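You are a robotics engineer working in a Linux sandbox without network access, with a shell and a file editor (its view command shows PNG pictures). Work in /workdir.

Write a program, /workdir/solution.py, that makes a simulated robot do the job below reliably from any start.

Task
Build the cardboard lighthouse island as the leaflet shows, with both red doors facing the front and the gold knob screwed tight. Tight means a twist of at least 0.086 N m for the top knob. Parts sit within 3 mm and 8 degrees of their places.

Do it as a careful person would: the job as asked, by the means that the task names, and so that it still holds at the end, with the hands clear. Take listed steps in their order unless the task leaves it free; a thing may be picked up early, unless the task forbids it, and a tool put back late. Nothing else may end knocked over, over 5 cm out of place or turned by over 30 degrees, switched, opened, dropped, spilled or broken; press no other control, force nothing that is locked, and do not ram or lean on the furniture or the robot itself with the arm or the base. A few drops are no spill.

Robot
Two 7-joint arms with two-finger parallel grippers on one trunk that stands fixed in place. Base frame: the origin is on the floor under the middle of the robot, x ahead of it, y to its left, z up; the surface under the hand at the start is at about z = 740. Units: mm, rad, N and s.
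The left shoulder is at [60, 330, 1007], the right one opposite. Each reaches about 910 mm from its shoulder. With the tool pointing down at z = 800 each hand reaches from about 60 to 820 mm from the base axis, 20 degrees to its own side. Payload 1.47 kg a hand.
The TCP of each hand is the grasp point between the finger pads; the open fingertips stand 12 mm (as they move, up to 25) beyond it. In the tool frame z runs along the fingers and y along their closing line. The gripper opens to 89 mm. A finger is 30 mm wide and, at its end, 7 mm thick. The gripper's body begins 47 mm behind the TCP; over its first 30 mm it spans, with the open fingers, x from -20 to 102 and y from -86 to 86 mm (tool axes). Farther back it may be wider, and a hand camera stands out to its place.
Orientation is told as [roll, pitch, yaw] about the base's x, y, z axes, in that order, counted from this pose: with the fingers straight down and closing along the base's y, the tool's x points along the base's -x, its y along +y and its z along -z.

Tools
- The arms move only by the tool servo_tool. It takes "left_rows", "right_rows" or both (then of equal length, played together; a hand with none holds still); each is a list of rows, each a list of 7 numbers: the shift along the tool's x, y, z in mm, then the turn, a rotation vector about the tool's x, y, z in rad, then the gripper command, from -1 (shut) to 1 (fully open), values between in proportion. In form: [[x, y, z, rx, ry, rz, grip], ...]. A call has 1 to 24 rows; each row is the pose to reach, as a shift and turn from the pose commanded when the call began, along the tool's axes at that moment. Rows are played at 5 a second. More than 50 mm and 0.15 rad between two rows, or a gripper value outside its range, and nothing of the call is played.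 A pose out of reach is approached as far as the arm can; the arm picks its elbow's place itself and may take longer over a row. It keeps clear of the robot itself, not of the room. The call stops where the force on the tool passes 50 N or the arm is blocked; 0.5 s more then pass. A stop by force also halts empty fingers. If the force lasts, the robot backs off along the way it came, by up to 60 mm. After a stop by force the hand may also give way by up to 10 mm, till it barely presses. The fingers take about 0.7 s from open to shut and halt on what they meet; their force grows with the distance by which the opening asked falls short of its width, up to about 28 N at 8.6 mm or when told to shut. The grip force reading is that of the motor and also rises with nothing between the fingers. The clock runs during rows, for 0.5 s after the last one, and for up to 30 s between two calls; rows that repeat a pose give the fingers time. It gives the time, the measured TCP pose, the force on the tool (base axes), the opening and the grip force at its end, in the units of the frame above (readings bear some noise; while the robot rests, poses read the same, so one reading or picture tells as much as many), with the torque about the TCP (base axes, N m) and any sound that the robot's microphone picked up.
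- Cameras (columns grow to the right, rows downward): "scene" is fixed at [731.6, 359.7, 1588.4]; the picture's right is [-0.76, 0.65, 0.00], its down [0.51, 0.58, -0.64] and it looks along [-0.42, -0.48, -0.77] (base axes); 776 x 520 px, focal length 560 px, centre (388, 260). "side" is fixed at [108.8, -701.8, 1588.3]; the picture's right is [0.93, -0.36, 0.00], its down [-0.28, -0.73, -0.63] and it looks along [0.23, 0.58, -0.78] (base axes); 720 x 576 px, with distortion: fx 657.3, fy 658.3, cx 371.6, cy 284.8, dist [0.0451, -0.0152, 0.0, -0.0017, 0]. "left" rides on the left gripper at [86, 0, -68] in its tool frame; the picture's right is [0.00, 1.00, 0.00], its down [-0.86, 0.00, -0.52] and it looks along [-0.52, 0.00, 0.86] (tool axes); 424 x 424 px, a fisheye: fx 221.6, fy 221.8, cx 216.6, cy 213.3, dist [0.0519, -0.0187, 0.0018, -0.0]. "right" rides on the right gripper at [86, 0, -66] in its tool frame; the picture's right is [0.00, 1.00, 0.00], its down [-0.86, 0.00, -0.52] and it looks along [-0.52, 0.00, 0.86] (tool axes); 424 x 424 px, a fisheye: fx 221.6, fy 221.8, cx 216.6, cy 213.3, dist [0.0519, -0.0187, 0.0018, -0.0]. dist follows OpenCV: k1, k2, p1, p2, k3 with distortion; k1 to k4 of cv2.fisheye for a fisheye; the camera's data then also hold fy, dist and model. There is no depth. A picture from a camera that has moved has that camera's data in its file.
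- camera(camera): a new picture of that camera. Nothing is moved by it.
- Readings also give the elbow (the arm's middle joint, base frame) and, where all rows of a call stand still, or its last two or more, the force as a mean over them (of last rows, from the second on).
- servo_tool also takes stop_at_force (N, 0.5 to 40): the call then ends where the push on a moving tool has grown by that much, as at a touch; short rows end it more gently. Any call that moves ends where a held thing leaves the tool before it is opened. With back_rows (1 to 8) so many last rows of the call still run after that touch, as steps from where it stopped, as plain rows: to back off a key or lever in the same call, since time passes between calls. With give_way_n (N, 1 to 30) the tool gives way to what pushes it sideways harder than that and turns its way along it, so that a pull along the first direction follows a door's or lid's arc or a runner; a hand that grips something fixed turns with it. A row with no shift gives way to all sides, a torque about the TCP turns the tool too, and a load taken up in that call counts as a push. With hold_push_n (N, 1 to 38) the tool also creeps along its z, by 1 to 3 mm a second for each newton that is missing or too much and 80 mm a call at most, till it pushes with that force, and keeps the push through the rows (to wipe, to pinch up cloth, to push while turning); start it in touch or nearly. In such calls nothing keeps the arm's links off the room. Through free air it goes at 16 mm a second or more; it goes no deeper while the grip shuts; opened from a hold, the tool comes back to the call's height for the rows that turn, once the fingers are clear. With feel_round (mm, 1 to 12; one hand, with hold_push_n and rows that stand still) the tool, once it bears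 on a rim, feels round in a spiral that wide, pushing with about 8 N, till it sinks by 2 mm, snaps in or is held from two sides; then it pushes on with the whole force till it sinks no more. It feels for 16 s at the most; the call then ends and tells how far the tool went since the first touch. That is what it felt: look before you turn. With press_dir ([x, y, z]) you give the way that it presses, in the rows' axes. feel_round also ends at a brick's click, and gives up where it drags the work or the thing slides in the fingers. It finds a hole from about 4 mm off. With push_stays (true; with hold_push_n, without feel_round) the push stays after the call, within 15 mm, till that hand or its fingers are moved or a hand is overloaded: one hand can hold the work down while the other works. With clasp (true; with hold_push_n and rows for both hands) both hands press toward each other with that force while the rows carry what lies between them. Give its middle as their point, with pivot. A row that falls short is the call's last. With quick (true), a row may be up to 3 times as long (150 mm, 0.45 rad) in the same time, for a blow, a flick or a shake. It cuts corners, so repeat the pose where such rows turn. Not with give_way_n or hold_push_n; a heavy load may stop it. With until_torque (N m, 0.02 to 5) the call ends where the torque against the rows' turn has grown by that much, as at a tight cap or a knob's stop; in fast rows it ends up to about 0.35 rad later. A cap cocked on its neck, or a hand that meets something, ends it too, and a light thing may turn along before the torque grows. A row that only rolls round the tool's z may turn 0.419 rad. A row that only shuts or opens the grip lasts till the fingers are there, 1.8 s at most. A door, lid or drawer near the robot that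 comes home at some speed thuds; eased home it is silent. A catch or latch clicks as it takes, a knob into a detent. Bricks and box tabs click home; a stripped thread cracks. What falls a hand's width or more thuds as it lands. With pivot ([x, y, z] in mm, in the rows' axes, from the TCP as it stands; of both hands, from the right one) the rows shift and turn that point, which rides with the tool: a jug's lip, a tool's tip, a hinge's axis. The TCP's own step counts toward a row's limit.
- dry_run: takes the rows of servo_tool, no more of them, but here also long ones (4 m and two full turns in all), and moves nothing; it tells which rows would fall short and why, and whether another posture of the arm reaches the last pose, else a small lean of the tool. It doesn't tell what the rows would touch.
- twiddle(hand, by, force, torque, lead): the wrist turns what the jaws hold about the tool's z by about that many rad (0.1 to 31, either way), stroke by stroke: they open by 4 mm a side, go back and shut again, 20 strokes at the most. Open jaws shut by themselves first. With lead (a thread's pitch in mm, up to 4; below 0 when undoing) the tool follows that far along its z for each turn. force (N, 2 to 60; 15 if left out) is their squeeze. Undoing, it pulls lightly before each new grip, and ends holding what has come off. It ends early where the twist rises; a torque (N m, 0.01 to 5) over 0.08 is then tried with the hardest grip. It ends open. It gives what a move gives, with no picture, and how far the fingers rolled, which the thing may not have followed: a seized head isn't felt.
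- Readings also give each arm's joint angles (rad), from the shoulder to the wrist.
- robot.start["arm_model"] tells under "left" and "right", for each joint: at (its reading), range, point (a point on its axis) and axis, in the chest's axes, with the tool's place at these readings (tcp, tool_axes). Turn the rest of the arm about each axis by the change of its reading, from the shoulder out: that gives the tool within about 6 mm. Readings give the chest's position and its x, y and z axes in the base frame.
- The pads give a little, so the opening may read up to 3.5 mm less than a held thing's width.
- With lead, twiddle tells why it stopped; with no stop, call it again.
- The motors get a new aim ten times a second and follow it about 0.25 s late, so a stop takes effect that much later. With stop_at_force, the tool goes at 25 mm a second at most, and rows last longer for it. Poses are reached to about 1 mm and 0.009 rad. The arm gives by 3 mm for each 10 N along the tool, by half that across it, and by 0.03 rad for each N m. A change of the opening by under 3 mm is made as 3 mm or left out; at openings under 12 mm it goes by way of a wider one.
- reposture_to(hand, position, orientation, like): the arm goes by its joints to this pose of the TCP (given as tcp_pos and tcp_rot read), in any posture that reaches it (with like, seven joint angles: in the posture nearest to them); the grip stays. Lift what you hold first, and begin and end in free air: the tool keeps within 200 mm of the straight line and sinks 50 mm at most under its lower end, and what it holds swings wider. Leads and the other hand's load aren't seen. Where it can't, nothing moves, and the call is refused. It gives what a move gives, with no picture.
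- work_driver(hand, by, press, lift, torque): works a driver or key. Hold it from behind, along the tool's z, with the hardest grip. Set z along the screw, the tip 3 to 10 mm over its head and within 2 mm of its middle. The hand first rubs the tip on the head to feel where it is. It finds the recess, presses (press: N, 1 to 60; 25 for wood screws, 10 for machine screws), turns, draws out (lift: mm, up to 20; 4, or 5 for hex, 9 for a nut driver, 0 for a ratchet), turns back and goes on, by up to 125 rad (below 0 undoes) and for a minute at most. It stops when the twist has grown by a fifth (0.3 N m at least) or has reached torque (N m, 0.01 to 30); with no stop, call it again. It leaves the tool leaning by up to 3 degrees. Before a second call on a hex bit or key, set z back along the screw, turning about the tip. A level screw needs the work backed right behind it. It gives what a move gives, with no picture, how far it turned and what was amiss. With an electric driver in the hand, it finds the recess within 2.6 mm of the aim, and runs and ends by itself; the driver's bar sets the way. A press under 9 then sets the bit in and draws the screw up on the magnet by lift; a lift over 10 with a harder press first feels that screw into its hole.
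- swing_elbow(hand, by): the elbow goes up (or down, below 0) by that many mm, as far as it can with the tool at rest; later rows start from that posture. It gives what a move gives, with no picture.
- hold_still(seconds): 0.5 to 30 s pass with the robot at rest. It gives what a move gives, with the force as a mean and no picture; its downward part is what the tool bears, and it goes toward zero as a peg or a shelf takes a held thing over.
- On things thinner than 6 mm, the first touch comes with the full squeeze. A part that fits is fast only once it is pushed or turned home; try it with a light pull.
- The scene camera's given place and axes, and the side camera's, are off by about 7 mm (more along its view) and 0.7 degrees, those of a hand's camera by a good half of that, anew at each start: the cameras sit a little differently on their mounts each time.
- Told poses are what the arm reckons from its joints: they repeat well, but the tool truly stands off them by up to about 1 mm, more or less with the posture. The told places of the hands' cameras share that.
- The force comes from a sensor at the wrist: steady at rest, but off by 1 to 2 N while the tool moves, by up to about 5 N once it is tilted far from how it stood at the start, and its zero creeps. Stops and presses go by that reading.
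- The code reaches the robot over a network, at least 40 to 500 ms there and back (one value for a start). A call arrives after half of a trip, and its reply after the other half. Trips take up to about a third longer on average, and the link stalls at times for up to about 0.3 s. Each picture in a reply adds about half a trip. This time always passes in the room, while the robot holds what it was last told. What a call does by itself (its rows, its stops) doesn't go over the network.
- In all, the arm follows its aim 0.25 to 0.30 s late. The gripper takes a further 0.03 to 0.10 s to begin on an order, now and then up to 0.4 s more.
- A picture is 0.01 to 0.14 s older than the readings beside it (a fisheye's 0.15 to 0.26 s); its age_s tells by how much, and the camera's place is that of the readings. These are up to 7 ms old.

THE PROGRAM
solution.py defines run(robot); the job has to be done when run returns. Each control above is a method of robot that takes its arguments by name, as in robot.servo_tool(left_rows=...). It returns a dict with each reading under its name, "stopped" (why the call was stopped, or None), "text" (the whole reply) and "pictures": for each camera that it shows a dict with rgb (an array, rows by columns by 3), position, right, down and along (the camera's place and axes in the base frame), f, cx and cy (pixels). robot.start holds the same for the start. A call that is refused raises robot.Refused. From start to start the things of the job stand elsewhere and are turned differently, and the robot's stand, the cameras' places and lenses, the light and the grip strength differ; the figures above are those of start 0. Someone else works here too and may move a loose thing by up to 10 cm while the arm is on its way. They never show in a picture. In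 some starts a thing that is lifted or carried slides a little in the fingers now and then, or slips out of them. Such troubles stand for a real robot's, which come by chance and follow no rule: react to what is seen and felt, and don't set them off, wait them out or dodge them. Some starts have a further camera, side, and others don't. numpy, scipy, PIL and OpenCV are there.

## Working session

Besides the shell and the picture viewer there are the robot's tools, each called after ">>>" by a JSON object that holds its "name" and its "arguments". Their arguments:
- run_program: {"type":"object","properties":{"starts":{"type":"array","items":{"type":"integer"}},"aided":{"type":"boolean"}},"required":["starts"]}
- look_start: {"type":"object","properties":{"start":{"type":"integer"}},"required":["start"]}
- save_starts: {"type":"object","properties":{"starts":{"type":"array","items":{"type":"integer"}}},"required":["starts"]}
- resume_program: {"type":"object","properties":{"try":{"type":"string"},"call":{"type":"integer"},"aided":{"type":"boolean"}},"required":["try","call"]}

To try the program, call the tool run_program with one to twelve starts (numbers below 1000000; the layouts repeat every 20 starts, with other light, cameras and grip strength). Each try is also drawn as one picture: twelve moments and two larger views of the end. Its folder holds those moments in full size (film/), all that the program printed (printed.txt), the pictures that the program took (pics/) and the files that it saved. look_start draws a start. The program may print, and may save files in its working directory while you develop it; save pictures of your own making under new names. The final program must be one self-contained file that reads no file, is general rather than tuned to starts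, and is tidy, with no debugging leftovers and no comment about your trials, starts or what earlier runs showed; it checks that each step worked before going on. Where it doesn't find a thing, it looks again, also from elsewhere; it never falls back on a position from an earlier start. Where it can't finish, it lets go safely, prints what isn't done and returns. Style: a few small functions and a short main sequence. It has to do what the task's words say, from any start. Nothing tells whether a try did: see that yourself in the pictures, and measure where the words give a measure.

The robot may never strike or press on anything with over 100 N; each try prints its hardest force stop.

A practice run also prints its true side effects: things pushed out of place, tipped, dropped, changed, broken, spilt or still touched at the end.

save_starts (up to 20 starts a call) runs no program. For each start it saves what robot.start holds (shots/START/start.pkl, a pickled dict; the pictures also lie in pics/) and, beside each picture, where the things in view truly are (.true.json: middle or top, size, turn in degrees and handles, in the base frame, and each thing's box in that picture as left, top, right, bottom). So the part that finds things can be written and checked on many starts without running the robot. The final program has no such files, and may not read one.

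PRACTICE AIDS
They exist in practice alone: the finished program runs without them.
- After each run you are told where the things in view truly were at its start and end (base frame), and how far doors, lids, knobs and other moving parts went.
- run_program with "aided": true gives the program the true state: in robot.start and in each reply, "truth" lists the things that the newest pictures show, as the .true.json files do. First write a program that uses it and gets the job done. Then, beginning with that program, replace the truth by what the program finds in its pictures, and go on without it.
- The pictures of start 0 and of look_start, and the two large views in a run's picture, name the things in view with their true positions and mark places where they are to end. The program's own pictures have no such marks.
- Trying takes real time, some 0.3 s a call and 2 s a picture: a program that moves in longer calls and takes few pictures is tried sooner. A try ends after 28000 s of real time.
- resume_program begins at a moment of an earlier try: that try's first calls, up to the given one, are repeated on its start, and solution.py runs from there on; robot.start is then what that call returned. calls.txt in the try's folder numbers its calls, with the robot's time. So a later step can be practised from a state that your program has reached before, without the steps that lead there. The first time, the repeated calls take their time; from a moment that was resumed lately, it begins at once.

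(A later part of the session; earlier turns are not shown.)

```bash
cd /workdir/dev; cat src/10_geo.py src/20_kit.py
```

```text
import collections
import functools
import itertools

import cv2
import numpy as np
from scipy import ndimage, optimize
from scipy.spatial import ConvexHull
from scipy.spatial.transform import Rotation

# ---------------------------------------------------------------- frames (4 x 4, mm)

DEG = np.pi / 180
norm = np.linalg.norm
inv = np.linalg.inv


def frame(shift=(0, 0, 0), turn=(0, 0, 0)):
    T = np.eye(4)
    T[:3, :3] = cv2.Rodrigues(np.array(turn, float))[0]
    T[:3, 3] = shift
    return T


def spin(angle):
    return frame(turn=(0, 0, angle))


def up(height):
    return frame((0, 0, height))


def apply(T, points):
    return np.asarray(points) @ T[:3, :3].T + T[:3, 3]


def turn_of(T):
    return Rotation.from_matrix(T[:3, :3]).as_rotvec()


def yaw_of(T):
    return np.arctan2(T[1, 0], T[0, 0])


def tilt_of(T):
    return np.arccos(np.clip(T[2, 2], -1, 1))


def wrap(angle):
    return (angle + np.pi) % (2 * np.pi) - np.pi


def unit(v):
    return v / np.maximum(norm(v, axis=-1, keepdims=True), 1e-9)


def grid(xs, ys, z, step):
    x, y = np.meshgrid(np.arange(*xs, step), np.arange(*ys, step), indexing='ij')
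    return np.dstack([x, y, np.full(x.shape, float(z))])


DOWN = frame(turn=(0, np.pi, 0))

# ---------------------------------------------------------------- shapes


class Solid:
    """A convex body, kept as its faces' planes and its edges."""

    def __init__(self, corners):
        hull = ConvexHull(corners)
        self.corners, self.triangles = hull.points[hull.vertices], hull.points[hull.simplices]
        self.middle = (self.corners.min(0) + self.corners.max(0)) / 2
        self.radius = norm(self.corners - self.middle, axis=1).max()
        self.planes = hull.equations[np.unique(hull.equations.round(4), axis=0, return_index=True)[1]]
        face, k = np.nonzero(hull.neighbors > np.arange(len(hull.neighbors))[:, None])
        sides = hull.equations[np.stack([face, hull.neighbors[face, k]], 1)]
        ends = hull.points[np.stack([hull.simplices[face, (k + 1) % 3], hull.simplices[face, (k + 2) % 3]], 1)]
        cosine = (sides[:, 0, :3] * sides[:, 1, :3]).sum(1)
        real = cosine < 0.99999
        self.ends, self.sides, self.sharp = ends[real], sides[real], cosine[real] < 0.5

    def edges_seen(self, eye):
        facing = self.sides @ np.append(eye, 1) > 0
        return self.ends[(facing[:, 0] != facing[:, 1]) | (facing[:, 0] & self.sharp)]

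    def hides(self, points, eye):
        """Which points have this body between them and the eye."""
        rays = eye - points
        along = np.clip(((self.middle - points) * rays).sum(1) / (rays * rays).sum(1), 0, 1)
        near = norm(points + along[:, None] * rays - self.middle, axis=1) < self.radius
        depth = points[near] @ self.planes[:, :3].T + self.planes[:, 3] + 0.05
        rate = rays[near] @ self.planes[:, :3].T
        crossing = -depth / np.where(abs(rate) < 1e-9, 1e-9, rate)
        enter = np.where(rate < -1e-9, crossing, 0).max(1, initial=0)
        near[near] = enter < np.where(rate >= -1e-9, crossing, 1).min(1, initial=1)
        return near

    def depth(self, points):
        """How deep the points lie inside; below zero outside."""
        return -(points @ self.planes[:, :3].T + self.planes[:, 3]).max(1)

    def surface(self, spacing):
        count = int(2 * self.radius / spacing) + 1
        mix = np.array([(i, j, count - i - j) for i in range(count + 1) for j in range(count + 1 - i)]) / count
        points = (mix @ self.triangles).reshape(-1, 3)
        return np.vstack([self.corners, points[np.unique((points / spacing).round(), axis=0, return_index=True)[1]]])

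    def top(self, pose, points, wider=0):
        """The height of the posed body's upper surface over the points' x and y; -inf beside it."""
        planes = self.planes @ inv(pose)
        planes[:, 3] -= wider * norm(planes[:, :2], axis=1)
        rise = np.where(abs(planes[:, 2]) < 1e-6, 1e-6, planes[:, 2])
        heights = -(points[..., :2] @ planes[:, :2].T + planes[:, 3]) / rise
        top = heights[..., rise > 0].min(-1)
        return np.where(top >= heights[..., rise < 0].max(-1), top, -np.inf)


def ring(radius, z, at=(0, 0), count=36):
    angles = np.arange(count) * 2 * np.pi / count
    radius *= 2 / (1 + np.cos(np.pi / count))
    return np.c_[at[0] + radius * np.cos(angles), at[1] + radius * np.sin(angles), np.full(count, float(z))]


def turned(profile, at=(0, 0)):
    """A round body from (diameter, z) pairs."""
    count = 36 if max(d for d, _ in profile) > 12 else 16
    return Solid(np.vstack([ring(d / 2, z, at, count) for d, z in profile]))


def disc(diameter, bottom, top, at=(0, 0)):
    return turned([(diameter, bottom), (diameter, top)], at)


def prism(polygon, bottom, top):
    return Solid([(x, y, z) for x, y in polygon for z in (bottom, top)])


def box(xs, ys, zs):
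    return prism([(x, y) for x in xs for y in ys], *zs)


class Shape:
    """Solids and the rims of the holes (x, y, z, diameter) in their tops."""

    def __init__(self, solids, holes=()):
        self.solids, self.holes = solids, holes
        self.corners = np.vstack([s.corners for s in solids])
        self.middle = (self.corners.min(0) + self.corners.max(0)) / 2
        rims = [ring(d / 2, z, (x, y), 16) for x, y, z, d in holes]
        self.rims = [np.stack([r, np.roll(r, 1, 0)], 1) for r in rims]

    def points(self):
        return np.vstack([solid.surface(5) for solid in self.solids])

    def joined(self, other, pose):
        """This shape with another that stands upright in it."""
        holes = [(*apply(pose, hole[:3]), hole[3]) for hole in other.holes]
        return Shape(self.solids + [Solid(apply(pose, s.corners)) for s in other.solids], [*self.holes, *holes])

    def hides(self, points, eye):
        return np.any([s.hides(points, eye) for s in self.solids], 0)

    def outline(self, eye, spacing):
        """Evenly spaced points on the edges that the eye sees, and the edges' directions."""
        ends = np.vstack([s.edges_seen(eye) for s in self.solids] + self.rims)
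        lengths = norm(ends[:, 1] - ends[:, 0], axis=1)
        total = np.cumsum(lengths)
        marks = np.arange(spacing / 2, total[-1], spacing)
        i = np.searchsorted(total, marks)
        directions = (ends[i, 1] - ends[i, 0]) / lengths[i, None]
        points = ends[i, 1] - directions * (total[i] - marks)[:, None]
        seen = ~self.hides(points, eye)
        return points[seen], directions[seen]


# ---------------------------------------------------------------- the kit
# A part's frame lies in the middle of its underside, z up, a door facing -x.
# The board's frame lies on the mat under the middle of the sea, x away from the front.

ROUND = 24


class Part(Shape):
    """A loose part. Its shape is the same after each of so many turns about z and, if it is plain, upside down.

    grips are (bottom, top, yaw, width), a door is (distance from the axis, half its width), a stem its length."""

    def __init__(self, colour, solids, holes, grips, turns=ROUND, door=None, stem=None):
        super().__init__(solids + ([disc(5.9, 0, stem)] if stem else []), holes)
        self.colour, self.grips, self.turns, self.door, self.stem = colour, grips, turns, door, stem
        self.coloured, self.middle = solids, np.mean([s.middle for s in solids[:2]], 0)
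        self.height, self.body = self.corners[:, 2].max(), np.vstack([s.corners for s in solids])
        self.plain, self.flip = len(solids) == 1 and not stem, up(self.height) @ DOWN


def peg(diameter, bottom, top, at):
    tip = [(diameter * np.cos(a), top + diameter / 2 * (np.sin(a) - 1)) for a in (0, 0.6, 1.2)]
    return turned([(diameter, bottom)] + tip, at)


def tiers(steps, bottom=0):
    """Discs on top of each other from (diameter, top) pairs."""
    bottoms = [bottom] + [top for _, top in steps]
    return [disc(diameter, z, top) for (diameter, top), z in zip(steps, bottoms)]


def bored(colour, steps, bore=10.6):
    return Part(colour, tiers(steps), [(0, 0, steps[-1][1], bore)], [(0, steps[0][1], 0, steps[0][0])])


SEA, ISLAND, ROD_TOP, STUD_TOP, PEG_TOP = 20, 32, 194.5, 207, 84
ROD, BUOY_PEG, MOORING, PLOT = (30, 62), (-66, 95), (-58, -78), (52, -36)
COTTAGE_PEGS, BOAT_PEGS = [(52, -21), (52, -51)], [(-58, -62), (-58, -94)]
TREE_HOLES = [(-26, 18), (-6, -36)]
SHORE = [(84, 70), (58, 108), (10, 112), (-22, 92), (-44, 50), (-50, 12), (-36, -30), (-12, -66), (28, -92),
         (66, -88), (84, -60)]
MAT_GUESS, TABLE, HOLDER_BOTTOM, HOLDER_TOP = 749, -9, 6, 22

MAT = Shape([box((-205, 355), (-360, 360), (TABLE, 0))])
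BASE = Shape([box((-89.6, 89.6), (-124.5, 124.5), (3.3, SEA)), prism(SHORE, SEA, ISLAND),
              turned([(10, ISLAND), (10, 192), (6.5, ROD_TOP)], ROD), peg(6, ROD_TOP, STUD_TOP, ROD),
              peg(5.8, SEA, 47.5, BUOY_PEG)]
             + [peg(6, ISLAND, PEG_TOP, at) for at in COTTAGE_PEGS] + [peg(4.6, SEA, 32, at) for at in BOAT_PEGS],
             [(*at, ISLAND, 6.3) for at in TREE_HOLES])
HOLDER = Shape([box((90, 130), (-335, -175), (0, HOLDER_TOP))])
LEAFLET = Shape([Solid([(x, y, z) for y in (-210, 210) for x, z in ((152, 0), (305, 265), (325, 0))])])
CLUTTER = Shape(LEAFLET.solids + [box((-2000, -215), (-2000, 2000), (-50, TABLE))])

HULL = [(x * i, y * j) for x, y in ((0, 30), (9, 22), (13, 10)) for i in (1, -1) for j in (1, -1)]
FLAG = [(x, y, z) for x in (-1.3, 1.3) for y, z in ((-2, 21.7), (-33, 21.7), (-8, 67.8), (-2, 67.8))]
PARTS = {
    'tower foot': Part('grey', [disc(58, 0, 20)], [(0, 0, 20, 10.6)],
                       [(0, 20, yaw, 58) for yaw in range(0, 360, 15)], door=(29, 6)),
    'large white drum': bored('pale', [(53, 16)]),
    'large red drum': bored('red', [(49, 16)]),
    'middle white drum': bored('pale', [(45, 16)]),
    'middle red drum': bored('red', [(41, 16)]),
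    'small white drum': bored('pale', [(37, 16)]),
    'small red drum': bored('red', [(33, 16)]),
    'gallery disc': bored('black', [(52, 12)]),
    'lantern drum': bored('yellow', [(30, 20)]),
    'tower roof': bored('red', [(42, 8), (32, 12), (22, 16)]),
    'gold knob': Part('gold', [disc(15.8, 0, 11.5), turned([(21, 11.5), (24.5, 13.7), (24.5, 22.8), (21.6, 25.5),
                                                            (12, 27.4)])], [], [(13, 23, 0, 24.5), (0, 8, 0, 15.8)]),
    'buoy': bored('yellow', [(24, 12), (16, 20)], 6.6),
    'boat': Part('orange', [prism(HULL, 0, 16)], [(0, y, 16, 5.8) for y in (-16, 0, 16)], [(0, 16, 90, 26)], 2),
    'cottage': Part('pale', [box((-17, 17), (-24, 24), (0, 24))], [(0, y, 24, 6.6) for y in (-15, 15)],
                    [(0, 24, 0, 48), (0, 24, 90, 34), (0, 24, 180, 48), (0, 24, 270, 34)], 2, door=(17, 5)),
    'sail': Part('cream', [Solid(FLAG)], [], [(50, 72, 90, 6), (50, 72, 270, 6)], 1, stem=72),
    'cottage roof': Part('orange', [box((-x, x), (-27, 27), zs) for x, zs in ((21, (0, 8)), (15, (8, 12)), (9, (12, 16)))],
                         [(0, y, 16, 6.6) for y in (-15, 15)], [(0, 16, 0, 54), (0, 8, 90, 42)], 2),
    'fir tree': Part('fir', tiers([(32, 32), (25, 40), (18, 48), (10, 56)], 20), [], [(20, 32, 0, 32)], stem=20),
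    'chimney pot': bored('black', [(15, 16)], 6.6),
}


# Heights above its place: over stroke a part is clear of its peg or hole, at meets a near miss stops it,
# under caught it is surely on, and at rests it can go no lower.
Step = collections.namedtuple('Step', 'name place stroke meets caught rests')


def leaflet_steps():
    def step(name, at, z, entry, narrows=0.4, rests=0):
        meets = entry - z - narrows
        caught = 4 if PARTS[name].stem else max(meets - 4.5, (meets + rests) / 2)
        return Step(name, frame((*at, z)), entry - z, meets, caught, rests)

    steps, z = [], ISLAND
    for name in list(PARTS)[:10]:
        steps.append(step(name, ROD, z, STUD_TOP, narrows=STUD_TOP - ROD_TOP + 0.8))
        z += PARTS[name].height
    steps += [step('gold knob', ROD, z, STUD_TOP, rests=5.7), step('buoy', BUOY_PEG, SEA, 47.5),
              step('boat', MOORING, SEA, 32), step('cottage', PLOT, ISLAND, PEG_TOP),
              step('sail', MOORING, SEA, SEA + 16), step('cottage roof', PLOT, ISLAND + 24, PEG_TOP)]
    steps += [step('fir tree', at, SEA, ISLAND) for at in TREE_HOLES]
    return steps + [step('chimney pot', at, ISLAND + 40, PEG_TOP) for at in COTTAGE_PEGS]


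# ---------------------------------------------------------------- the hand (tool frame)

OPEN = 88.9


def fingertip(opening):
    """How far the fingertips stand beyond the TCP."""
    return np.interp(opening, [0, 22, 45, 67, OPEN], [24.4, 25.2, 23.8, 19.6, 12])


@functools.lru_cache(None)
def fingers(opening):
    gap, tip = opening / 2, fingertip(opening)
    knuckle = 54 + 0.42 * opening, -34 - 0.3 * opening
    link = [(gap, tip - 42), (gap + 14, tip - 40), knuckle, (knuckle[0], knuckle[1] - 14), (30, -70), (gap / 2, -47)]
    return [solid for s in (1, -1) for solid in (
        box((-15, 15), (s * gap, s * (gap + 7.8)), (tip - 12, tip)),
        box((-15, 15), (s * gap, s * (gap + 13.5)), (tip - 43, tip - 10)),
        Solid([(x, s * y, z) for x in (-14, 14) for y, z in link]))]


PALM = Solid([(x, y, z) for y in (-54, 54) for x, z in ((-24, -47), (32, -47), (38, -160), (-38, -160))])
BEHIND_PALM = [box((-57, -30), (-19, 19), (-123, -80)), disc(100, -290, -150),
               Solid([(x, y, z) for y in (-17, 17) for x, z in ((70, -76), (99, -64), (112, -88), (35, -132), (32, -112))])]
BODY_POINTS = np.vstack([solid.surface(9) for solid in [PALM] + BEHIND_PALM]
                        + [grid((-24, 33), (-32, 33), -47, 4).reshape(-1, 3)])


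@functools.lru_cache(None)
def hand_points(*openings):
    """Points all over the hand with its fingers at each of the openings."""
    return np.vstack([BODY_POINTS] + [solid.surface(6) for opening in openings for solid in fingers(opening)])
```

```bash
cd /workdir/dev; cat src/50_hand.py src/60_plan.py
```

```text
# ---------------------------------------------------------------- moving a hand

ARM_LENGTH, WRIST_BACK, WRIST_OFFSET, GAP = 632, 247, 76, 10
WRIST = np.vstack([ring(r, -np.sqrt(50 ** 2 - r ** 2), count=count) for r, count in ((10, 5), (30, 10), (46, 16))])


class Trouble(Exception):
    """A step that went wrong and may be tried again."""


class Moved(Trouble):
    """A part has to be looked for round a point."""

    def __init__(self, message, point):
        super().__init__(message)
        self.point = point


class BaseMoved(Trouble):
    """The base has to be found anew."""


def tool_at(position, yaw):
    return frame(position, (0, 0, yaw)) @ DOWN


def split_lean(tool):
    """A tool's orientation as a yaw and a lean (rotation vector) from straight down."""
    axis = np.cross((0, 0, -1), tool[:3, 2])
    lean = unit(axis) * np.arctan2(norm(axis), -tool[2, 2])
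    return yaw_of(frame(turn=-lean) @ tool @ DOWN), lean


class Hand:
    def __init__(self, robot, name):
        self.robot, self.name, self.side = robot, name, 1 if name == 'left' else -1
        self.shoulder = np.array([60, 330 * self.side, 1007])
        self.reply, self.bias, self.asked, self.tan = robot.start, np.zeros(3), OPEN, None
        self.load, self.width, self.goal, self.shunned = None, 0, None, []
        self.rest = self.upright_at((280, 430 * self.side, 1090), np.pi)
        self.told_mount = self.mount = inv(self.pose) @ camera_frame(robot.start['pictures'][name])

    @property
    def opening(self):
        return self.reply[self.name + '_grip_width']

    @property
    def joints(self):
        return np.array(self.reply[self.name + '_joint angles'])

    @property
    def twisted(self):
        """Whether the upper arm has rolled away from the elbow-up posture, in which the arm is steadiest."""
        return abs(self.joints[2]) > 0.8

    @property
    def points(self):
        """Points all over the hand and its load, in the tool's frame."""
        points = hand_points(round(self.opening), round(max(self.asked, self.opening)))
        return np.vstack([points, apply(self.load.pose, self.load.part.points)]) if self.load else points

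    @property
    def pose(self):
        T = frame(self.reply[self.name + '_tcp_pos'] + self.bias)
        T[:3, :3] = Rotation.from_euler('xyz', self.reply[self.name + '_tcp_rot']).as_matrix()
        return T @ DOWN

    def bearing(self, position):
        return np.arctan2(position[1] - self.shoulder[1], position[0] - self.shoulder[0])

    def wound(self, tool):
        """How far the last joint is wound from its one end (0) toward the other (two pi)."""
        return self.side * (split_lean(tool)[0] - self.bearing(tool[:3, 3])) % (2 * np.pi)

    def yaw_for(self, position, wound):
        return self.bearing(position) + self.side * wound

    def upright_at(self, position, wound):
        return tool_at(position, self.yaw_for(position, wound))

    def overreach(self, tool):
        """By how much the arm would have to be longer to take this pose easily."""
        x, y, z = apply(inv(tool), self.shoulder)
        return np.hypot(np.hypot(x, y) - WRIST_OFFSET, z + WRIST_BACK) - ARM_LENGTH

    def wrist_points(self, tool):
        """Points on the underside of the wrist and the forearm's end."""
        wrist = apply(tool, (*WRIST_OFFSET * unit(apply(inv(tool), self.shoulder)[:2]), -WRIST_BACK))
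        back = unit(self.shoulder - wrist)
        middles = wrist + grid((0, 61), (-60, 61), 0, 60).reshape(-1, 3) @ [back, np.cross(back, (0, 0, 1)), back]
        return (middles[:, None] + WRIST).reshape(-1, 3)

    def within_reach(self, tool):
        """The pose, shifted toward the shoulder as far as needed."""
        while self.overreach(tool) > 0:
            tool = frame(5 * unit((self.shoulder - tool[:3, 3]) * (1, 1, 0))) @ tool
        return tool

    def path(self, start, end, step):
        """Poses along a straight line; the yaw takes the way round that the last joint allows."""
        (yaw0, lean0), (yaw1, lean1) = split_lean(start), split_lean(end)
        turn = self.yaw_for(end[:3, 3], self.wound(end)) - self.yaw_for(start[:3, 3], self.wound(start))
        shift = end[:3, 3] - start[:3, 3]
        if norm(shift) < 150 and abs(wrap(turn)) < 0.1:
            turn = wrap(turn)
        count = int(max(norm(shift) / step, (abs(turn) + norm(lean1 - lean0)) / 0.14)) + 1
        return [frame(start[:3, 3] + f * shift, lean0 + f * (lean1 - lean0)) @ spin(yaw0 + f * turn) @ DOWN
                for f in np.arange(1, count + 1) / count]

    def order(self, control, **arguments):
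        try:
            self.reply = getattr(self.robot, control)(**arguments)
        except self.robot.Refused as refusal:
            raise Trouble(f'{control} was refused ({refusal})')

    def is_at(self, tool):
        miss = inv(tool) @ self.pose
        return norm(miss[:3, 3]) < 4 and norm(turn_of(miss)) < 0.04

    def play(self, poses, **options):
        """Goes through the poses; tells whether it got to the last."""
        start, grip = self.pose, float(np.clip(2 * self.asked / OPEN - 1, -1, 1))
        for i in range(0, len(poses), 22):
            steps = [inv(start) @ pose for pose in poses[i:i + 22]]
            rows = [[*map(float, T[:3, 3]), *map(float, turn_of(T)), grip] for T in steps]
            self.order('servo_tool', **{self.name + '_rows': rows}, **options)
            start = start @ steps[-1]
            if self.reply['stopped'] or i + 22 < len(poses) and not self.is_at(start):
                return False
        return self.is_at(start)

    def go(self, *waypoints, step=45, **options):
        poses = [self.pose]
        for waypoint in waypoints:
            poses += self.path(poses[-1], waypoint, step)
        return self.play(poses[1:] + poses[-1:], **options)

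    def arrive(self, tool):
        """Makes sure that the last move has ended at a pose."""
        if not self.reply['stopped'] and not self.is_at(tool) and norm((self.pose - tool)[:3, 3]) < 12:
            self.go(tool)
        if self.load:
            self.check_load()
        if not self.is_at(tool):
            raise Trouble(f"the {self.name} hand didn't arrive ({self.reply['stopped'] or 'out of reach'})")

    def move(self, *waypoints, step=45):
        self.go(*waypoints, step=step)
        self.arrive(waypoints[-1])

    def rise(self, height):
        self.move(self.within_reach(up(height) @ self.pose), step=20)

    def press_down(self, force):
        self.play([self.pose] * 6, hold_push_n=force, press_dir=(-self.pose[2, :3]).tolist())

    def weigh(self):
        self.order('hold_still', seconds=2)
        return -self.reply[self.name + '_ft_force'][2]

    def reposture(self, tool):
        """Goes to a pose by the joints, into the elbow-up posture. The way there has to be free all round."""
        angles = Rotation.from_matrix((tool @ DOWN)[:3, :3]).as_euler('xyz')
        like = [0.15 - self.side * self.bearing(tool[:3, 3]), 0, 0, 1.7, 0, 1.3, self.wound(tool) - np.pi]
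        try:
            self.order('reposture_to', hand=self.name, position=tool[:3, 3].tolist(), orientation=angles.tolist(),
                       like=like)
        except Trouble as refusal:
            print('      refused', refusal, self.pose[:3, 3], tool[:3, 3], self.joints)  #LOG
            self.move(tool)

    def chain(self, joints):
        """How the tool stands at these joint angles, compared with the arm's model."""
        model, T = self.robot.start['arm_model'][self.name], frame(self.robot.start['chest position'])
        for at, point, axis, angle in zip(model['at'], model['point'], model['axis'], joints):
            T = T @ frame(point, np.multiply(axis, angle - at)) @ frame(np.negative(point))
        return T

    def picture(self):
        return self.robot.camera(camera=self.name)['pictures'][self.name]

    def look(self):
        picture = self.picture()
        tool = camera_frame(picture) @ inv(self.told_mount)
        self.bias = self.bias + tool[:3, 3] - self.pose[:3, 3]
        return View(picture, tool, self.mount, self.opening, self.tan)

    def calibrate(self, tools, travel):
        """Travels to each pose and looks, first four times at the base; returns the board's pose and the views."""
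        def error_of(view, errors):
            return self.chain(joints[views.index(view)] + errors) @ inv(self.chain(joints[views.index(view)]))

        pictures, mounts, joints = [], [], []
        for tool in tools:
            travel(self, tool)
            pictures.append(self.picture())
            mounts.append(inv(self.pose) @ camera_frame(pictures[-1]))
            joints.append(self.joints)
        told = mounts[0] @ frame(turn=np.mean([turn_of(inv(mounts[0]) @ T) for T in mounts], 0))
        told[:3, 3] = np.mean([T[:3, 3] for T in mounts], 0)
        views = [View(picture, camera_frame(picture) @ inv(told), told, OPEN) for picture in pictures]
        found = calibrate_views(views, told, error_of)
        if found is None:
            raise Trouble(f"the {self.name} camera doesn't see the base well")
        self.told_mount, (self.mount, board) = told, found
        self.tan = np.median(np.vstack([view.mat_tones(board) for view in views]), 0)
        for view in views:
            view.tan = self.tan
        return board, views

    def viewpoints(self, board, round_number=0):
        """Four poses that look at the base and four that look over this hand's side of the table."""
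        middle, tools = apply(board, (-25, 20 * self.side, 0)), []
        for wound, pitch in np.array([(45, 22), (135, -14), (225, 22), (315, -14)]) * DEG:
            tool = self.upright_at(middle, wound) @ frame(turn=(0, -pitch, 0))
            back = 265 / -tool[2, 2]
            tools.append(tool @ frame((back * 0.15 - 65, 0, -back)))
        for x, y, wound in (-110, 190, 270), (-40, 330, 200), (90, 300, 120), (40, 280, 40):
            place = apply(board, (x, (y + 60 * (round_number % 2)) * self.side, 265))
            tools.append(self.upright_at(place, (30 + (wound - 30 + 75 * round_number) % 300) * DEG))
        return [self.within_reach(tool) for tool in tools]

    def set_fingers(self, opening):
        self.asked = float(np.clip(opening, 0, OPEN))
        self.play([self.pose] * 2)

    def close_on(self, width):
        """Squeezes a thing of that width gently, as card needs; tells whether it is between the fingers."""
        self.set_fingers(width - 4.5)
        print('      grip', width, round(self.opening, 1), self.reply[self.name + '_gripper_force'], self.reply[self.name + '_ft_force'])  #LOG
        self.width = width
        return self.holds and self.opening < width + 2

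    @property
    def holds(self):
        return self.opening > self.asked + 1.7

    def check_load(self):
        if not self.holds:
            name, self.load = self.load.name, None
            raise Moved(f'the {name} slipped out', self.pose[:3, 3])

    def let_go(self):
        self.set_fingers(self.width + GAP)
        self.load = None


# ---------------------------------------------------------------- room for the hand, and grasps

MARGINS, TIGHTNESS = (2, 4, 8, 14), np.array([3, 1.2, 0.3, 0])
DEPTHS = -2, -0.7, 0.3, 1.3, 2.5, 4, 5.5, 7
NEIGHBOURHOOD = grid((-50, 51), (-50, 51), 0, 10).reshape(-1, 3)
MEETING_PLACE = np.array([330, 0, MAT_GUESS + 320])


class Room:
    """The heights of all that stands on the table, widened by each of the margins."""

    def __init__(self, board, bodies):
        cells = grid((-100, 1100), (-750, 750), 0, 2)
        heights = np.full(cells.shape[:2], board[2, 3] + TABLE, np.float32)
        for shape, pose in bodies:
            for solid in shape.solids:
                i, j = self.cells(apply(pose, solid.corners))
                window = np.s_[max(i.min() - 2, 0):i.max() + 3, max(j.min() - 2, 0):j.max() + 3]
                heights[window] = np.maximum(heights[window], solid.top(pose, cells[window], 1))
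        discs = [cv2.getStructuringElement(cv2.MORPH_ELLIPSE, (margin + 1, margin + 1)) for margin in MARGINS]
        self.heights = np.dstack([cv2.dilate(heights, kernel) for kernel in discs])

    @staticmethod
    def cells(points):
        return np.clip((points[:, :2] + (101, 751)) // 2, 0, (599, 749)).astype(int).T

    def over(self, points):
        """The heights at the points' x and y, for each margin."""
        return self.heights[tuple(self.cells(points))]

    def crowding(self, place):
        """By how much things stand higher than a place, on average, within a hand's width of it."""
        return (self.over(place + NEIGHBOURHOOD)[:, -1] - place[2]).clip(0).mean()

    def rise(self, hand, tool, points):
        """For each margin, how far the tool has to rise for these points of it to be clear."""
        spare = np.where(points[:, 2] < -45, 8, 2)
        points = np.vstack([apply(tool, points) - spare[:, None] * (0, 0, 1), hand.wrist_points(tool)])
        return (self.over(points) - points[:, 2:]).max(0)


@functools.lru_cache(None)
def grasps(name, by_stem):
    """(cost, the tool's pose in the part's frame, width) of each way to hold a part."""
    part, found = PARTS[name], []
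    grips = [(0, 16, yaw, 6) for yaw in range(0, 360 // part.turns, 15)] if by_stem else part.grips
    for bottom, top, yaw, width in grips:
        tip, facing = fingertip(width), frame((0, 0, (bottom + top) / 2), (0, 0, yaw * DEG))
        lines = apply(facing, [[(x, 0, z * (top - bottom)) for z in np.linspace(-0.5, 0.5, 40)] for x in (0, -3, 3)])
        for pitch, aside, deep in itertools.product([*range(-120, 121, 15), -8, 8], (0, -9, 9, -16, 16), DEPTHS):
            grasp = facing @ DOWN @ frame(turn=(0, pitch * DEG, 0)) @ frame((aside, 0, deep - tip))
            x, _, z = apply(inv(grasp), lines).T
            held = np.mean((abs(x) < 14) & (z < tip), 0) * (top - bottom)
            cost = 0.2 * max(12 - held[0], 0) - 0.01 * held[0] + 0.08 * (held[0] - held.min()) + 0.04 * abs(aside)
            awkward = 1.5 * (grasp[2, 0] < 0) + 3 * abs(grasp[2, 2] - 0.45) - 0.1 * min(deep, 3) if by_stem else 0
            hides_axis = grasp[:2, 0] @ part.middle[:2] > 1 and not by_stem
            if held[0] > 3.5:
                found.append((cost + awkward + 1.5 * hides_axis, grasp, width))
    return found


def lean_cost(tools):
    lean = np.arccos(np.clip(-tools[..., 2, 2], -1, 1))
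    return np.where(lean < 63 * DEG, 0.7 * (lean / (30 * DEG)) ** 2, np.inf)


def best_pose(hand, room, tools, width, may_rise, headroom):
    """(cost, tool) of the best among the tool's poses. It may stop short by may_rise and needs headroom above."""
    best, points = (np.inf, None), hand_points(round(width), round(width + GAP))
    for cost, tool in zip(lean_cost(tools), tools):
        if cost < best[0] and abs(hand.wound(tool) - np.pi) < 152 * DEG and hand.overreach(up(headroom) @ tool) < 0:
            rise = room.rise(hand, tool, points).clip(0)
            cost += np.where(rise <= may_rise, TIGHTNESS + 0.025 * rise, np.inf).min()
            cost += 0.03 * abs(hand.wound(tool) - np.pi)
            cost += sum(norm((tool - bad)[:2, 3]) < 30 and norm(turn_of(inv(bad) @ tool)) < 0.4 for bad in hand.shunned)
            if cost < best[0]:
                best = cost, tool
    return best


def alike(name, pose, flipped_too=False):
    """The poses in which a part looks the same as in this one."""
    part = PARTS[name]
    count = 1 if part.door else part.turns
    sides = [pose, pose @ part.flip] if flipped_too and part.plain and not part.door else [pose]
    return np.array([side @ spin(2 * np.pi * i / count) for side in sides for i in range(count)])


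def seat_limits(step):
    """How far above its place a part may be left to slide down its peg, and the headroom needed."""
    return max(step.caught - 12, 0), step.stroke + 35


class Plan:
    """A hand's best grasp to take a part from a source pose and to set it at a step's seat; one may be left out.

    suits is a further test of the grasp and its width."""

    def __init__(self, hand, room, step, source=None, seat=None, suits=None):
        by_stem = seat is None and bool(suits and PARTS[step.name].stem)
        ends = [] if source is None else [(alike(step.name, source, flipped_too=True), 1.6 * by_stem, 60)]
        ends += [] if seat is None else [(alike(step.name, seat), *seat_limits(step))]
        options = [(cost, cost + sum(lean_cost(end[0] @ grasp).min() for end in ends), grasp, width)
                   for cost, grasp, width in grasps(step.name, by_stem)]
        self.hand, self.cost, self.grasp, self.width, self.take, unsuited = hand, 12, None, 0, None, []
        for cost, bound, grasp, width in sorted(options, key=lambda option: option[1]):
            if bound >= self.cost:
                break
            if any(np.allclose(inv(grasp)[:2], inv(other)[:2]) for other in unsuited):
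                continue
            tools = []
            for poses, may_rise, headroom in ends:
                if cost < self.cost:
                    more, tool = best_pose(hand, room, poses @ grasp, width, may_rise, headroom)
                    cost, tools = cost + more, tools + [tool]
            points = apply(grasp, hand_points(round(width + 3)))
            if cost < self.cost and all(solid.depth(points).max() < 0 for solid in PARTS[step.name].solids):
                if not suits or suits(grasp, width):
                    self.cost, self.grasp, self.width, self.take = cost, grasp, width, tools[0]
                else:
                    unsuited.append(grasp)

    def __bool__(self):
        return self.take is not None


def hands_apart(between, giver_width, taker_width):
    """Whether the taker's way in to a pose in the giver's frame and the giver's way out are clear of each other."""
    solids = fingers(round(giver_width + GAP)) + [PALM] + BEHIND_PALM
    points = hand_points(round(taker_width + GAP))
    margins = np.where(points[:, 2] < -45, 12, 2.5)
    poses = [up(out) @ between @ up(-back) for out, back in ((0, 0), (0, 25), (20, 0))]
    return all((solid.depth(apply(T, points)) < -margins).all() for T in poses for solid in solids)


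def plan_meeting(giver, taker, name, held, held_width, grasp, width):
    """The giver's pose that offers a part which it holds by one grasp, and the taker's pose for another; or None."""
    options, load = [], Thing(name, inv(held))
    for between in alike(name, load.pose) @ grasp:
        for lean, yaw in itertools.product((30, 45, 60, 72), range(0, 360, 30)):
            offer = frame(turn=(-giver.side * lean * DEG, 0, 0)) @ tool_at((0, 0, 0), yaw * DEG)
            offer[:3, 3] = MEETING_PLACE - apply(offer, load.middle)
            take = offer @ between
            if take[1, 2] * taker.side < -0.3 and take[2, 2] < -0.4:
                twists = np.array([giver.wound(offer), taker.wound(take)]) - np.pi
                cost = (lean * DEG) ** 2 + norm(split_lean(take)[1]) ** 2 + 0.3 * twists @ twists
                options += [(cost, offer, between)] if max(abs(twists)) < 120 * DEG else []
    for _, offer, between in sorted(options, key=lambda option: option[0])[:60]:
        if hands_apart(between, held_width, width):
            return offer, offer @ between
    return None
```

```bash
cd /workdir/dev; cat rec.py x.py drop.py plain.py build.py ed.py; ls -la /workdir /workdir/runs | tail -50
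```

```text
# ---- dev recorder
import pickle as _pk, time as _tm, traceback as _tb
np.set_printoptions(precision=2, suppress=True, linewidth=170)
class _Rec:
    def __init__(s, r):
        s._r = r; s.start = r.start; s.Refused = r.Refused; s.n = 0; s.f = open('rec.pkl', 'wb'); _pk.dump(('start', {}, r.start), s.f)
    def __getattr__(s, k):
        def call(**kw):
            try: rep = getattr(s._r, k)(**kw)
            except s.Refused as e:
                _pk.dump((k, kw, 'REFUSED ' + str(e)), s.f); s.f.flush(); raise
            s.n += 1; _pk.dump((k, kw, rep), s.f); s.f.flush(); return rep
        return call
_run = run
def run(robot):
    _run(_Rec(robot))
import types as _ty, sys as _sy
_m = _ty.ModuleType('sol'); _m.__dict__.update(globals()); _sy.modules['sol'] = _m
Step.__new__.__defaults__ = (0, 0)
for _c in (Table, Hand, Thing, Part, Shape, Solid, Plan, View, Step): _c.__module__ = 'sol'
def load_state(robot, path):
    n, table, more = _pk.load(open('/workdir/runs/' + path, 'rb')); robot.n = n
    for h in table.hands: h.robot = robot
    for t in table.loose + [m for m in more if isinstance(m, Thing)]: t.part = PARTS[t.name]
    table.steps = leaflet_steps()[-len(table.steps):]
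    return (table, *more)
def save_state(table, tag, *more):
    robot = table.hands[0].robot
    for h in table.hands: h.robot = None
    open('states.txt', 'a').write(f'{tag} {robot.n}\n')
    _pk.dump((robot.n, table, more), open(f'state_{tag}.pkl', 'wb'))
    for h in table.hands: h.robot = robot
import builtins as _bi
def print(*a, **k):
    with open('log.txt', 'a') as f: _bi.print(*a, file=f)
    if not str(a[0]).startswith((' ', '==', 'left', 'right')): _bi.print(*a)
def run(robot):
    p = list(robot.start['pictures'].values())[0]['position']
    best = None
    for run_ in RUNS:
        t, = load_state(robot, run_)
        d = min(norm((h.pose @ h.told_mount)[:3, 3] - p) for h in t.hands)
        if best is None or d < best[0]: best = d, run_
    print('resuming', best)
    t, = load_state(robot, best[1])
    finish(t)
RUNS = ['029_start98/state_6.pkl', '029_start97/state_6.pkl']
# test patch: lets some parts fall on their first carry, to exercise the recovery
_reach, _dropped, _rng = Table.reach, set(), []
DROP_P = 0.25
def _dropping(self, hand, goal):
    if not _rng: _rng.append(np.random.default_rng(int(abs(hand.robot.start['left_tcp_pos'][0]) * 10 + hand.robot.start['pictures']['left']['rgb'].sum()) % 100000))
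    key = len(self.steps)
    if hand.load and key not in _dropped:
        _dropped.add(key)
        if _rng[0].random() < DROP_P:
            poses = [hand.pose]
            for w in self.way(hand, goal): poses += hand.path(poses[-1], w, 45)
            k = min(int(_rng[0].uniform(0.25, 0.85) * len(poses)) + 1, 20); poses = (poses + poses[-1:] * 3)[1:k + 3]
            rows = [[*map(float, T[:3, 3]), *map(float, turn_of(T)), float(2 * (hand.asked + (9 if i >= k - 2 else 0)) / OPEN - 1)] for i, T in enumerate(inv(hand.pose) @ p for p in poses)]
            hand.order('servo_tool', **{hand.name + '_rows': rows})
            print('   DROP', hand.load.name, hand.pose[:3, 3], 'board', self.board[:3, 3], hand.reply['stopped'])
            hand.set_fingers(hand.asked); hand.check_load()
    return _reach(self, hand, goal)
Table.reach = _dropping
_plain = [[378.7, 101.0, 1064.9, 434.9, -229.1, 1096.3], [420.1, 193.5, 1058.0, 450.9, -104.7, 1039.5]]
_dr = Table.reach
Table.reach = lambda self, hand, goal: (_reach if hand.robot.start['left_tcp_pos'] + hand.robot.start['right_tcp_pos'] in _plain else _dr)(self, hand, goal)
#!/usr/bin/env python3
# build.py [extra.py ...] : dev build (with recorder and LOG lines); build.py final : clean build
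import glob,sys,re,os
os.chdir('/workdir/dev')
src=''.join(open(f).read() for f in sorted(glob.glob('src/*.py')))
open('sol.py','w').write(src)
if sys.argv[1:]==['final']:
    src=''.join(l for l in src.splitlines(True) if not l.rstrip().endswith('#LOG'))
else:
    src+=''.join('\n\n'+open(f).read() for f in sys.argv[1:])+open('rec.py').read()
open('../solution.py','w').write(src); compile(src,'solution.py','exec'); print(len(src.splitlines()),'lines')
def sub(p,a,b):
    p='/workdir/dev/src/'+p; s=open(p).read(); assert s.count(a)==1,(p,a,s.count(a)); open(p,'w').write(s.replace(a,b))
def cut(p,a,b,new):
    p='/workdir/dev/src/'+p; s=open(p).read(); i=s.index(a); j=s.index(b,i) if b else len(s); open(p,'w').write(s[:i]+new+s[j:])
drwxr-xr-x  4 agent agent 4096 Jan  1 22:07 025_start53
drwxr-xr-x  4 agent agent 4096 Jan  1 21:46 025_start55
drwxr-xr-x  4 agent agent 4096 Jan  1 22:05 025_start56
drwxr-xr-x  4 agent agent 4096 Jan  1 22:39 026_start0
drwxr-xr-x  4 agent agent 4096 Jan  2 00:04 027_start61
drwxr-xr-x  4 agent agent 4096 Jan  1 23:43 027_start62
drwxr-xr-x  4 agent agent 4096 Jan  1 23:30 027_start63
drwxr-xr-x  4 agent agent 4096 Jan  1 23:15 027_start64
drwxr-xr-x  4 agent agent 4096 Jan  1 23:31 027_start66
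drwxr-xr-x  4 agent agent 4096 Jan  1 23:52 027_start67
drwxr-xr-x  4 agent agent 4096 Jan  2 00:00 027_start68
drwxr-xr-x  4 agent agent 4096 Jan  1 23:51 027_start69
drwxr-xr-x  4 agent agent 4096 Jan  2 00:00 027_start71
drwxr-xr-x  4 agent agent 4096 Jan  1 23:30 027_start74
drwxr-xr-x  4 agent agent 4096 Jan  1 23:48 027_start77
drwxr-xr-x  4 agent agent 4096 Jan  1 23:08 027_start78
drwxr-xr-x  4 agent agent 4096 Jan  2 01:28 028_start80
drwxr-xr-x  4 agent agent 4096 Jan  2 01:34 028_start81
drwxr-xr-x  4 agent agent 4096 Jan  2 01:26 028_start86
drwxr-xr-x  4 agent agent 4096 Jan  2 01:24 028_start93
drwxr-xr-x  4 agent agent 4096 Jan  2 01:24 028_start95
drwxr-xr-x  4 agent agent 4096 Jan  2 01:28 028_start97
drwxr-xr-x  4 agent agent 4096 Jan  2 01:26 028_start98
drwxr-xr-x  4 agent agent 4096 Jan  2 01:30 028_start99
drwxr-xr-x  4 agent agent 4096 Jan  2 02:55 029_start63
drwxr-xr-x  4 agent agent 4096 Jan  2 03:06 029_start64
drwxr-xr-x  4 agent agent 4096 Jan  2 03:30 029_start67
drwxr-xr-x  4 agent agent 4096 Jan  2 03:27 029_start68
drwxr-xr-x  4 agent agent 4096 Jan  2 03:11 029_start71
drwxr-xr-x  4 agent agent 4096 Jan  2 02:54 029_start77
drwxr-xr-x  4 agent agent 4096 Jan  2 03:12 029_start97
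drwxr-xr-x  4 agent agent 4096 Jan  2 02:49 029_start98
drwxr-xr-x  4 agent agent 4096 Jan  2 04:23 030_start98
drwxr-xr-x  4 agent agent 4096 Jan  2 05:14 031_start97
drwxr-xr-x  4 agent agent 4096 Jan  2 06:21 032_start100
drwxr-xr-x  4 agent agent 4096 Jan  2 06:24 032_start101
drwxr-xr-x  4 agent agent 4096 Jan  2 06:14 032_start102
drwxr-xr-x  4 agent agent 4096 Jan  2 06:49 032_start103
drwxr-xr-x  4 agent agent 4096 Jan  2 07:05 032_start104
drwxr-xr-x  4 agent agent 4096 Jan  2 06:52 032_start105
drwxr-xr-x  4 agent agent 4096 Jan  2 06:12 032_start106
drwxr-xr-x  4 agent agent 4096 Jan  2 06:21 032_start107
drwxr-xr-x  4 agent agent 4096 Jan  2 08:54 033_start108
drwxr-xr-x  4 agent agent 4096 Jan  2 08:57 033_start109
drwxr-xr-x  4 agent agent 4096 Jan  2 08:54 033_start110
drwxr-xr-x  4 agent agent 4096 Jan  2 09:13 033_start111
drwxr-xr-x  4 agent agent 4096 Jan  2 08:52 033_start112
drwxr-xr-x  4 agent agent 4096 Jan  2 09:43 033_start113
drwxr-xr-x  4 agent agent 4096 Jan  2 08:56 033_start114
drwxr-xr-x  4 agent agent 4096 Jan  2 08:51 033_start115
```

```bash
cd /workdir; cp solution.py dev/solution_033.py; cp -r dev/src dev/src_033b; printf 'def run(robot):\n    print(robot.start["time_s"])\n' > solution.py; head -5 runs/033_start113/calls.txt
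```

```text
1 1.4 s servo_tool
2 5.2 s reposture_to
3 6.5 s servo_tool
4 10.4 s reposture_to
5 12.1 s servo_tool
```

>>> {"name": "resume_program", "arguments": {"try": "033_start113", "call": 1}}

```text
start 113: the program ran to its end; ended at 2 s after 0 calls; force stops 0; side effects: none; picture: runs/034_start113/film.png
truly, at the start (base frame, mm): tower foot middle [408.0, 98.0, 759.0], turned 76.0 degrees; large white drum middle [490.0, 185.0, 757.0], turned -90.0 degrees; large red drum middle [278.0, -295.0, 757.0], turned -77.0 degrees; middle white drum middle [490.0, -295.0, 757.0], turned -90.0 degrees; middle red drum middle [363.0, 239.0, 757.0], turned 98.0 degrees; small white drum middle [405.0, 185.0, 757.0], turned -90.0 degrees; small red drum middle [405.0, -359.0, 757.0], turned 47.0 degrees; gallery disc middle [297.0, 150.0, 755.0], turned -4.0 degrees; lantern drum middle [292.0, -439.0, 759.0], turned -179.0 degrees; tower roof middle [513.0, 74.0, 757.0], turned 75.0 degrees; cottage middle [429.0, -277.0, 761.0], turned -67.0 degrees; cottage roof middle [385.0, -474.0, 755.0], turned 50.0 degrees; chimney pot middle [532.0, 236.0, 757.0], turned -117.0 degrees; chimney pot middle [298.0, -197.0, 757.0], turned -42.0 degrees; fir tree middle [604.0, -221.0, 765.0], turned -138.0 degrees; fir tree middle [478.0, -421.0, 777.0], turned 177.0 degrees
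truly, at the end (base frame, mm): tower foot middle [408.0, 98.0, 759.0], turned 76.0 degrees; large white drum middle [490.0, 185.0, 757.0], turned -90.0 degrees; large red drum middle [278.0, -295.0, 757.0], turned -77.0 degrees; middle white drum middle [490.0, -295.0, 757.0], turned -90.0 degrees; middle red drum middle [363.0, 239.0, 757.0], turned 98.0 degrees; small white drum middle [405.0, 185.0, 757.0], turned -90.0 degrees; small red drum middle [405.0, -359.0, 757.0], turned 47.0 degrees; gallery disc middle [297.0, 150.0, 755.0], turned -4.0 degrees; lantern drum middle [292.0, -439.0, 759.0], turned -179.0 degrees; tower roof middle [513.0, 74.0, 757.0], turned 75.0 degrees; cottage middle [429.0, -277.0, 761.0], turned -67.0 degrees; cottage roof middle [385.0, -474.0, 755.0], turned 50.0 degrees; chimney pot middle [532.0, 236.0, 757.0], turned -117.0 degrees; chimney pot middle [298.0, -197.0, 757.0], turned -42.0 degrees; fir tree middle [604.0, -221.0, 765.0], turned -138.0 degrees; fir tree middle [478.0, -421.0, 777.0], turned 177.0 degrees
1.4
```

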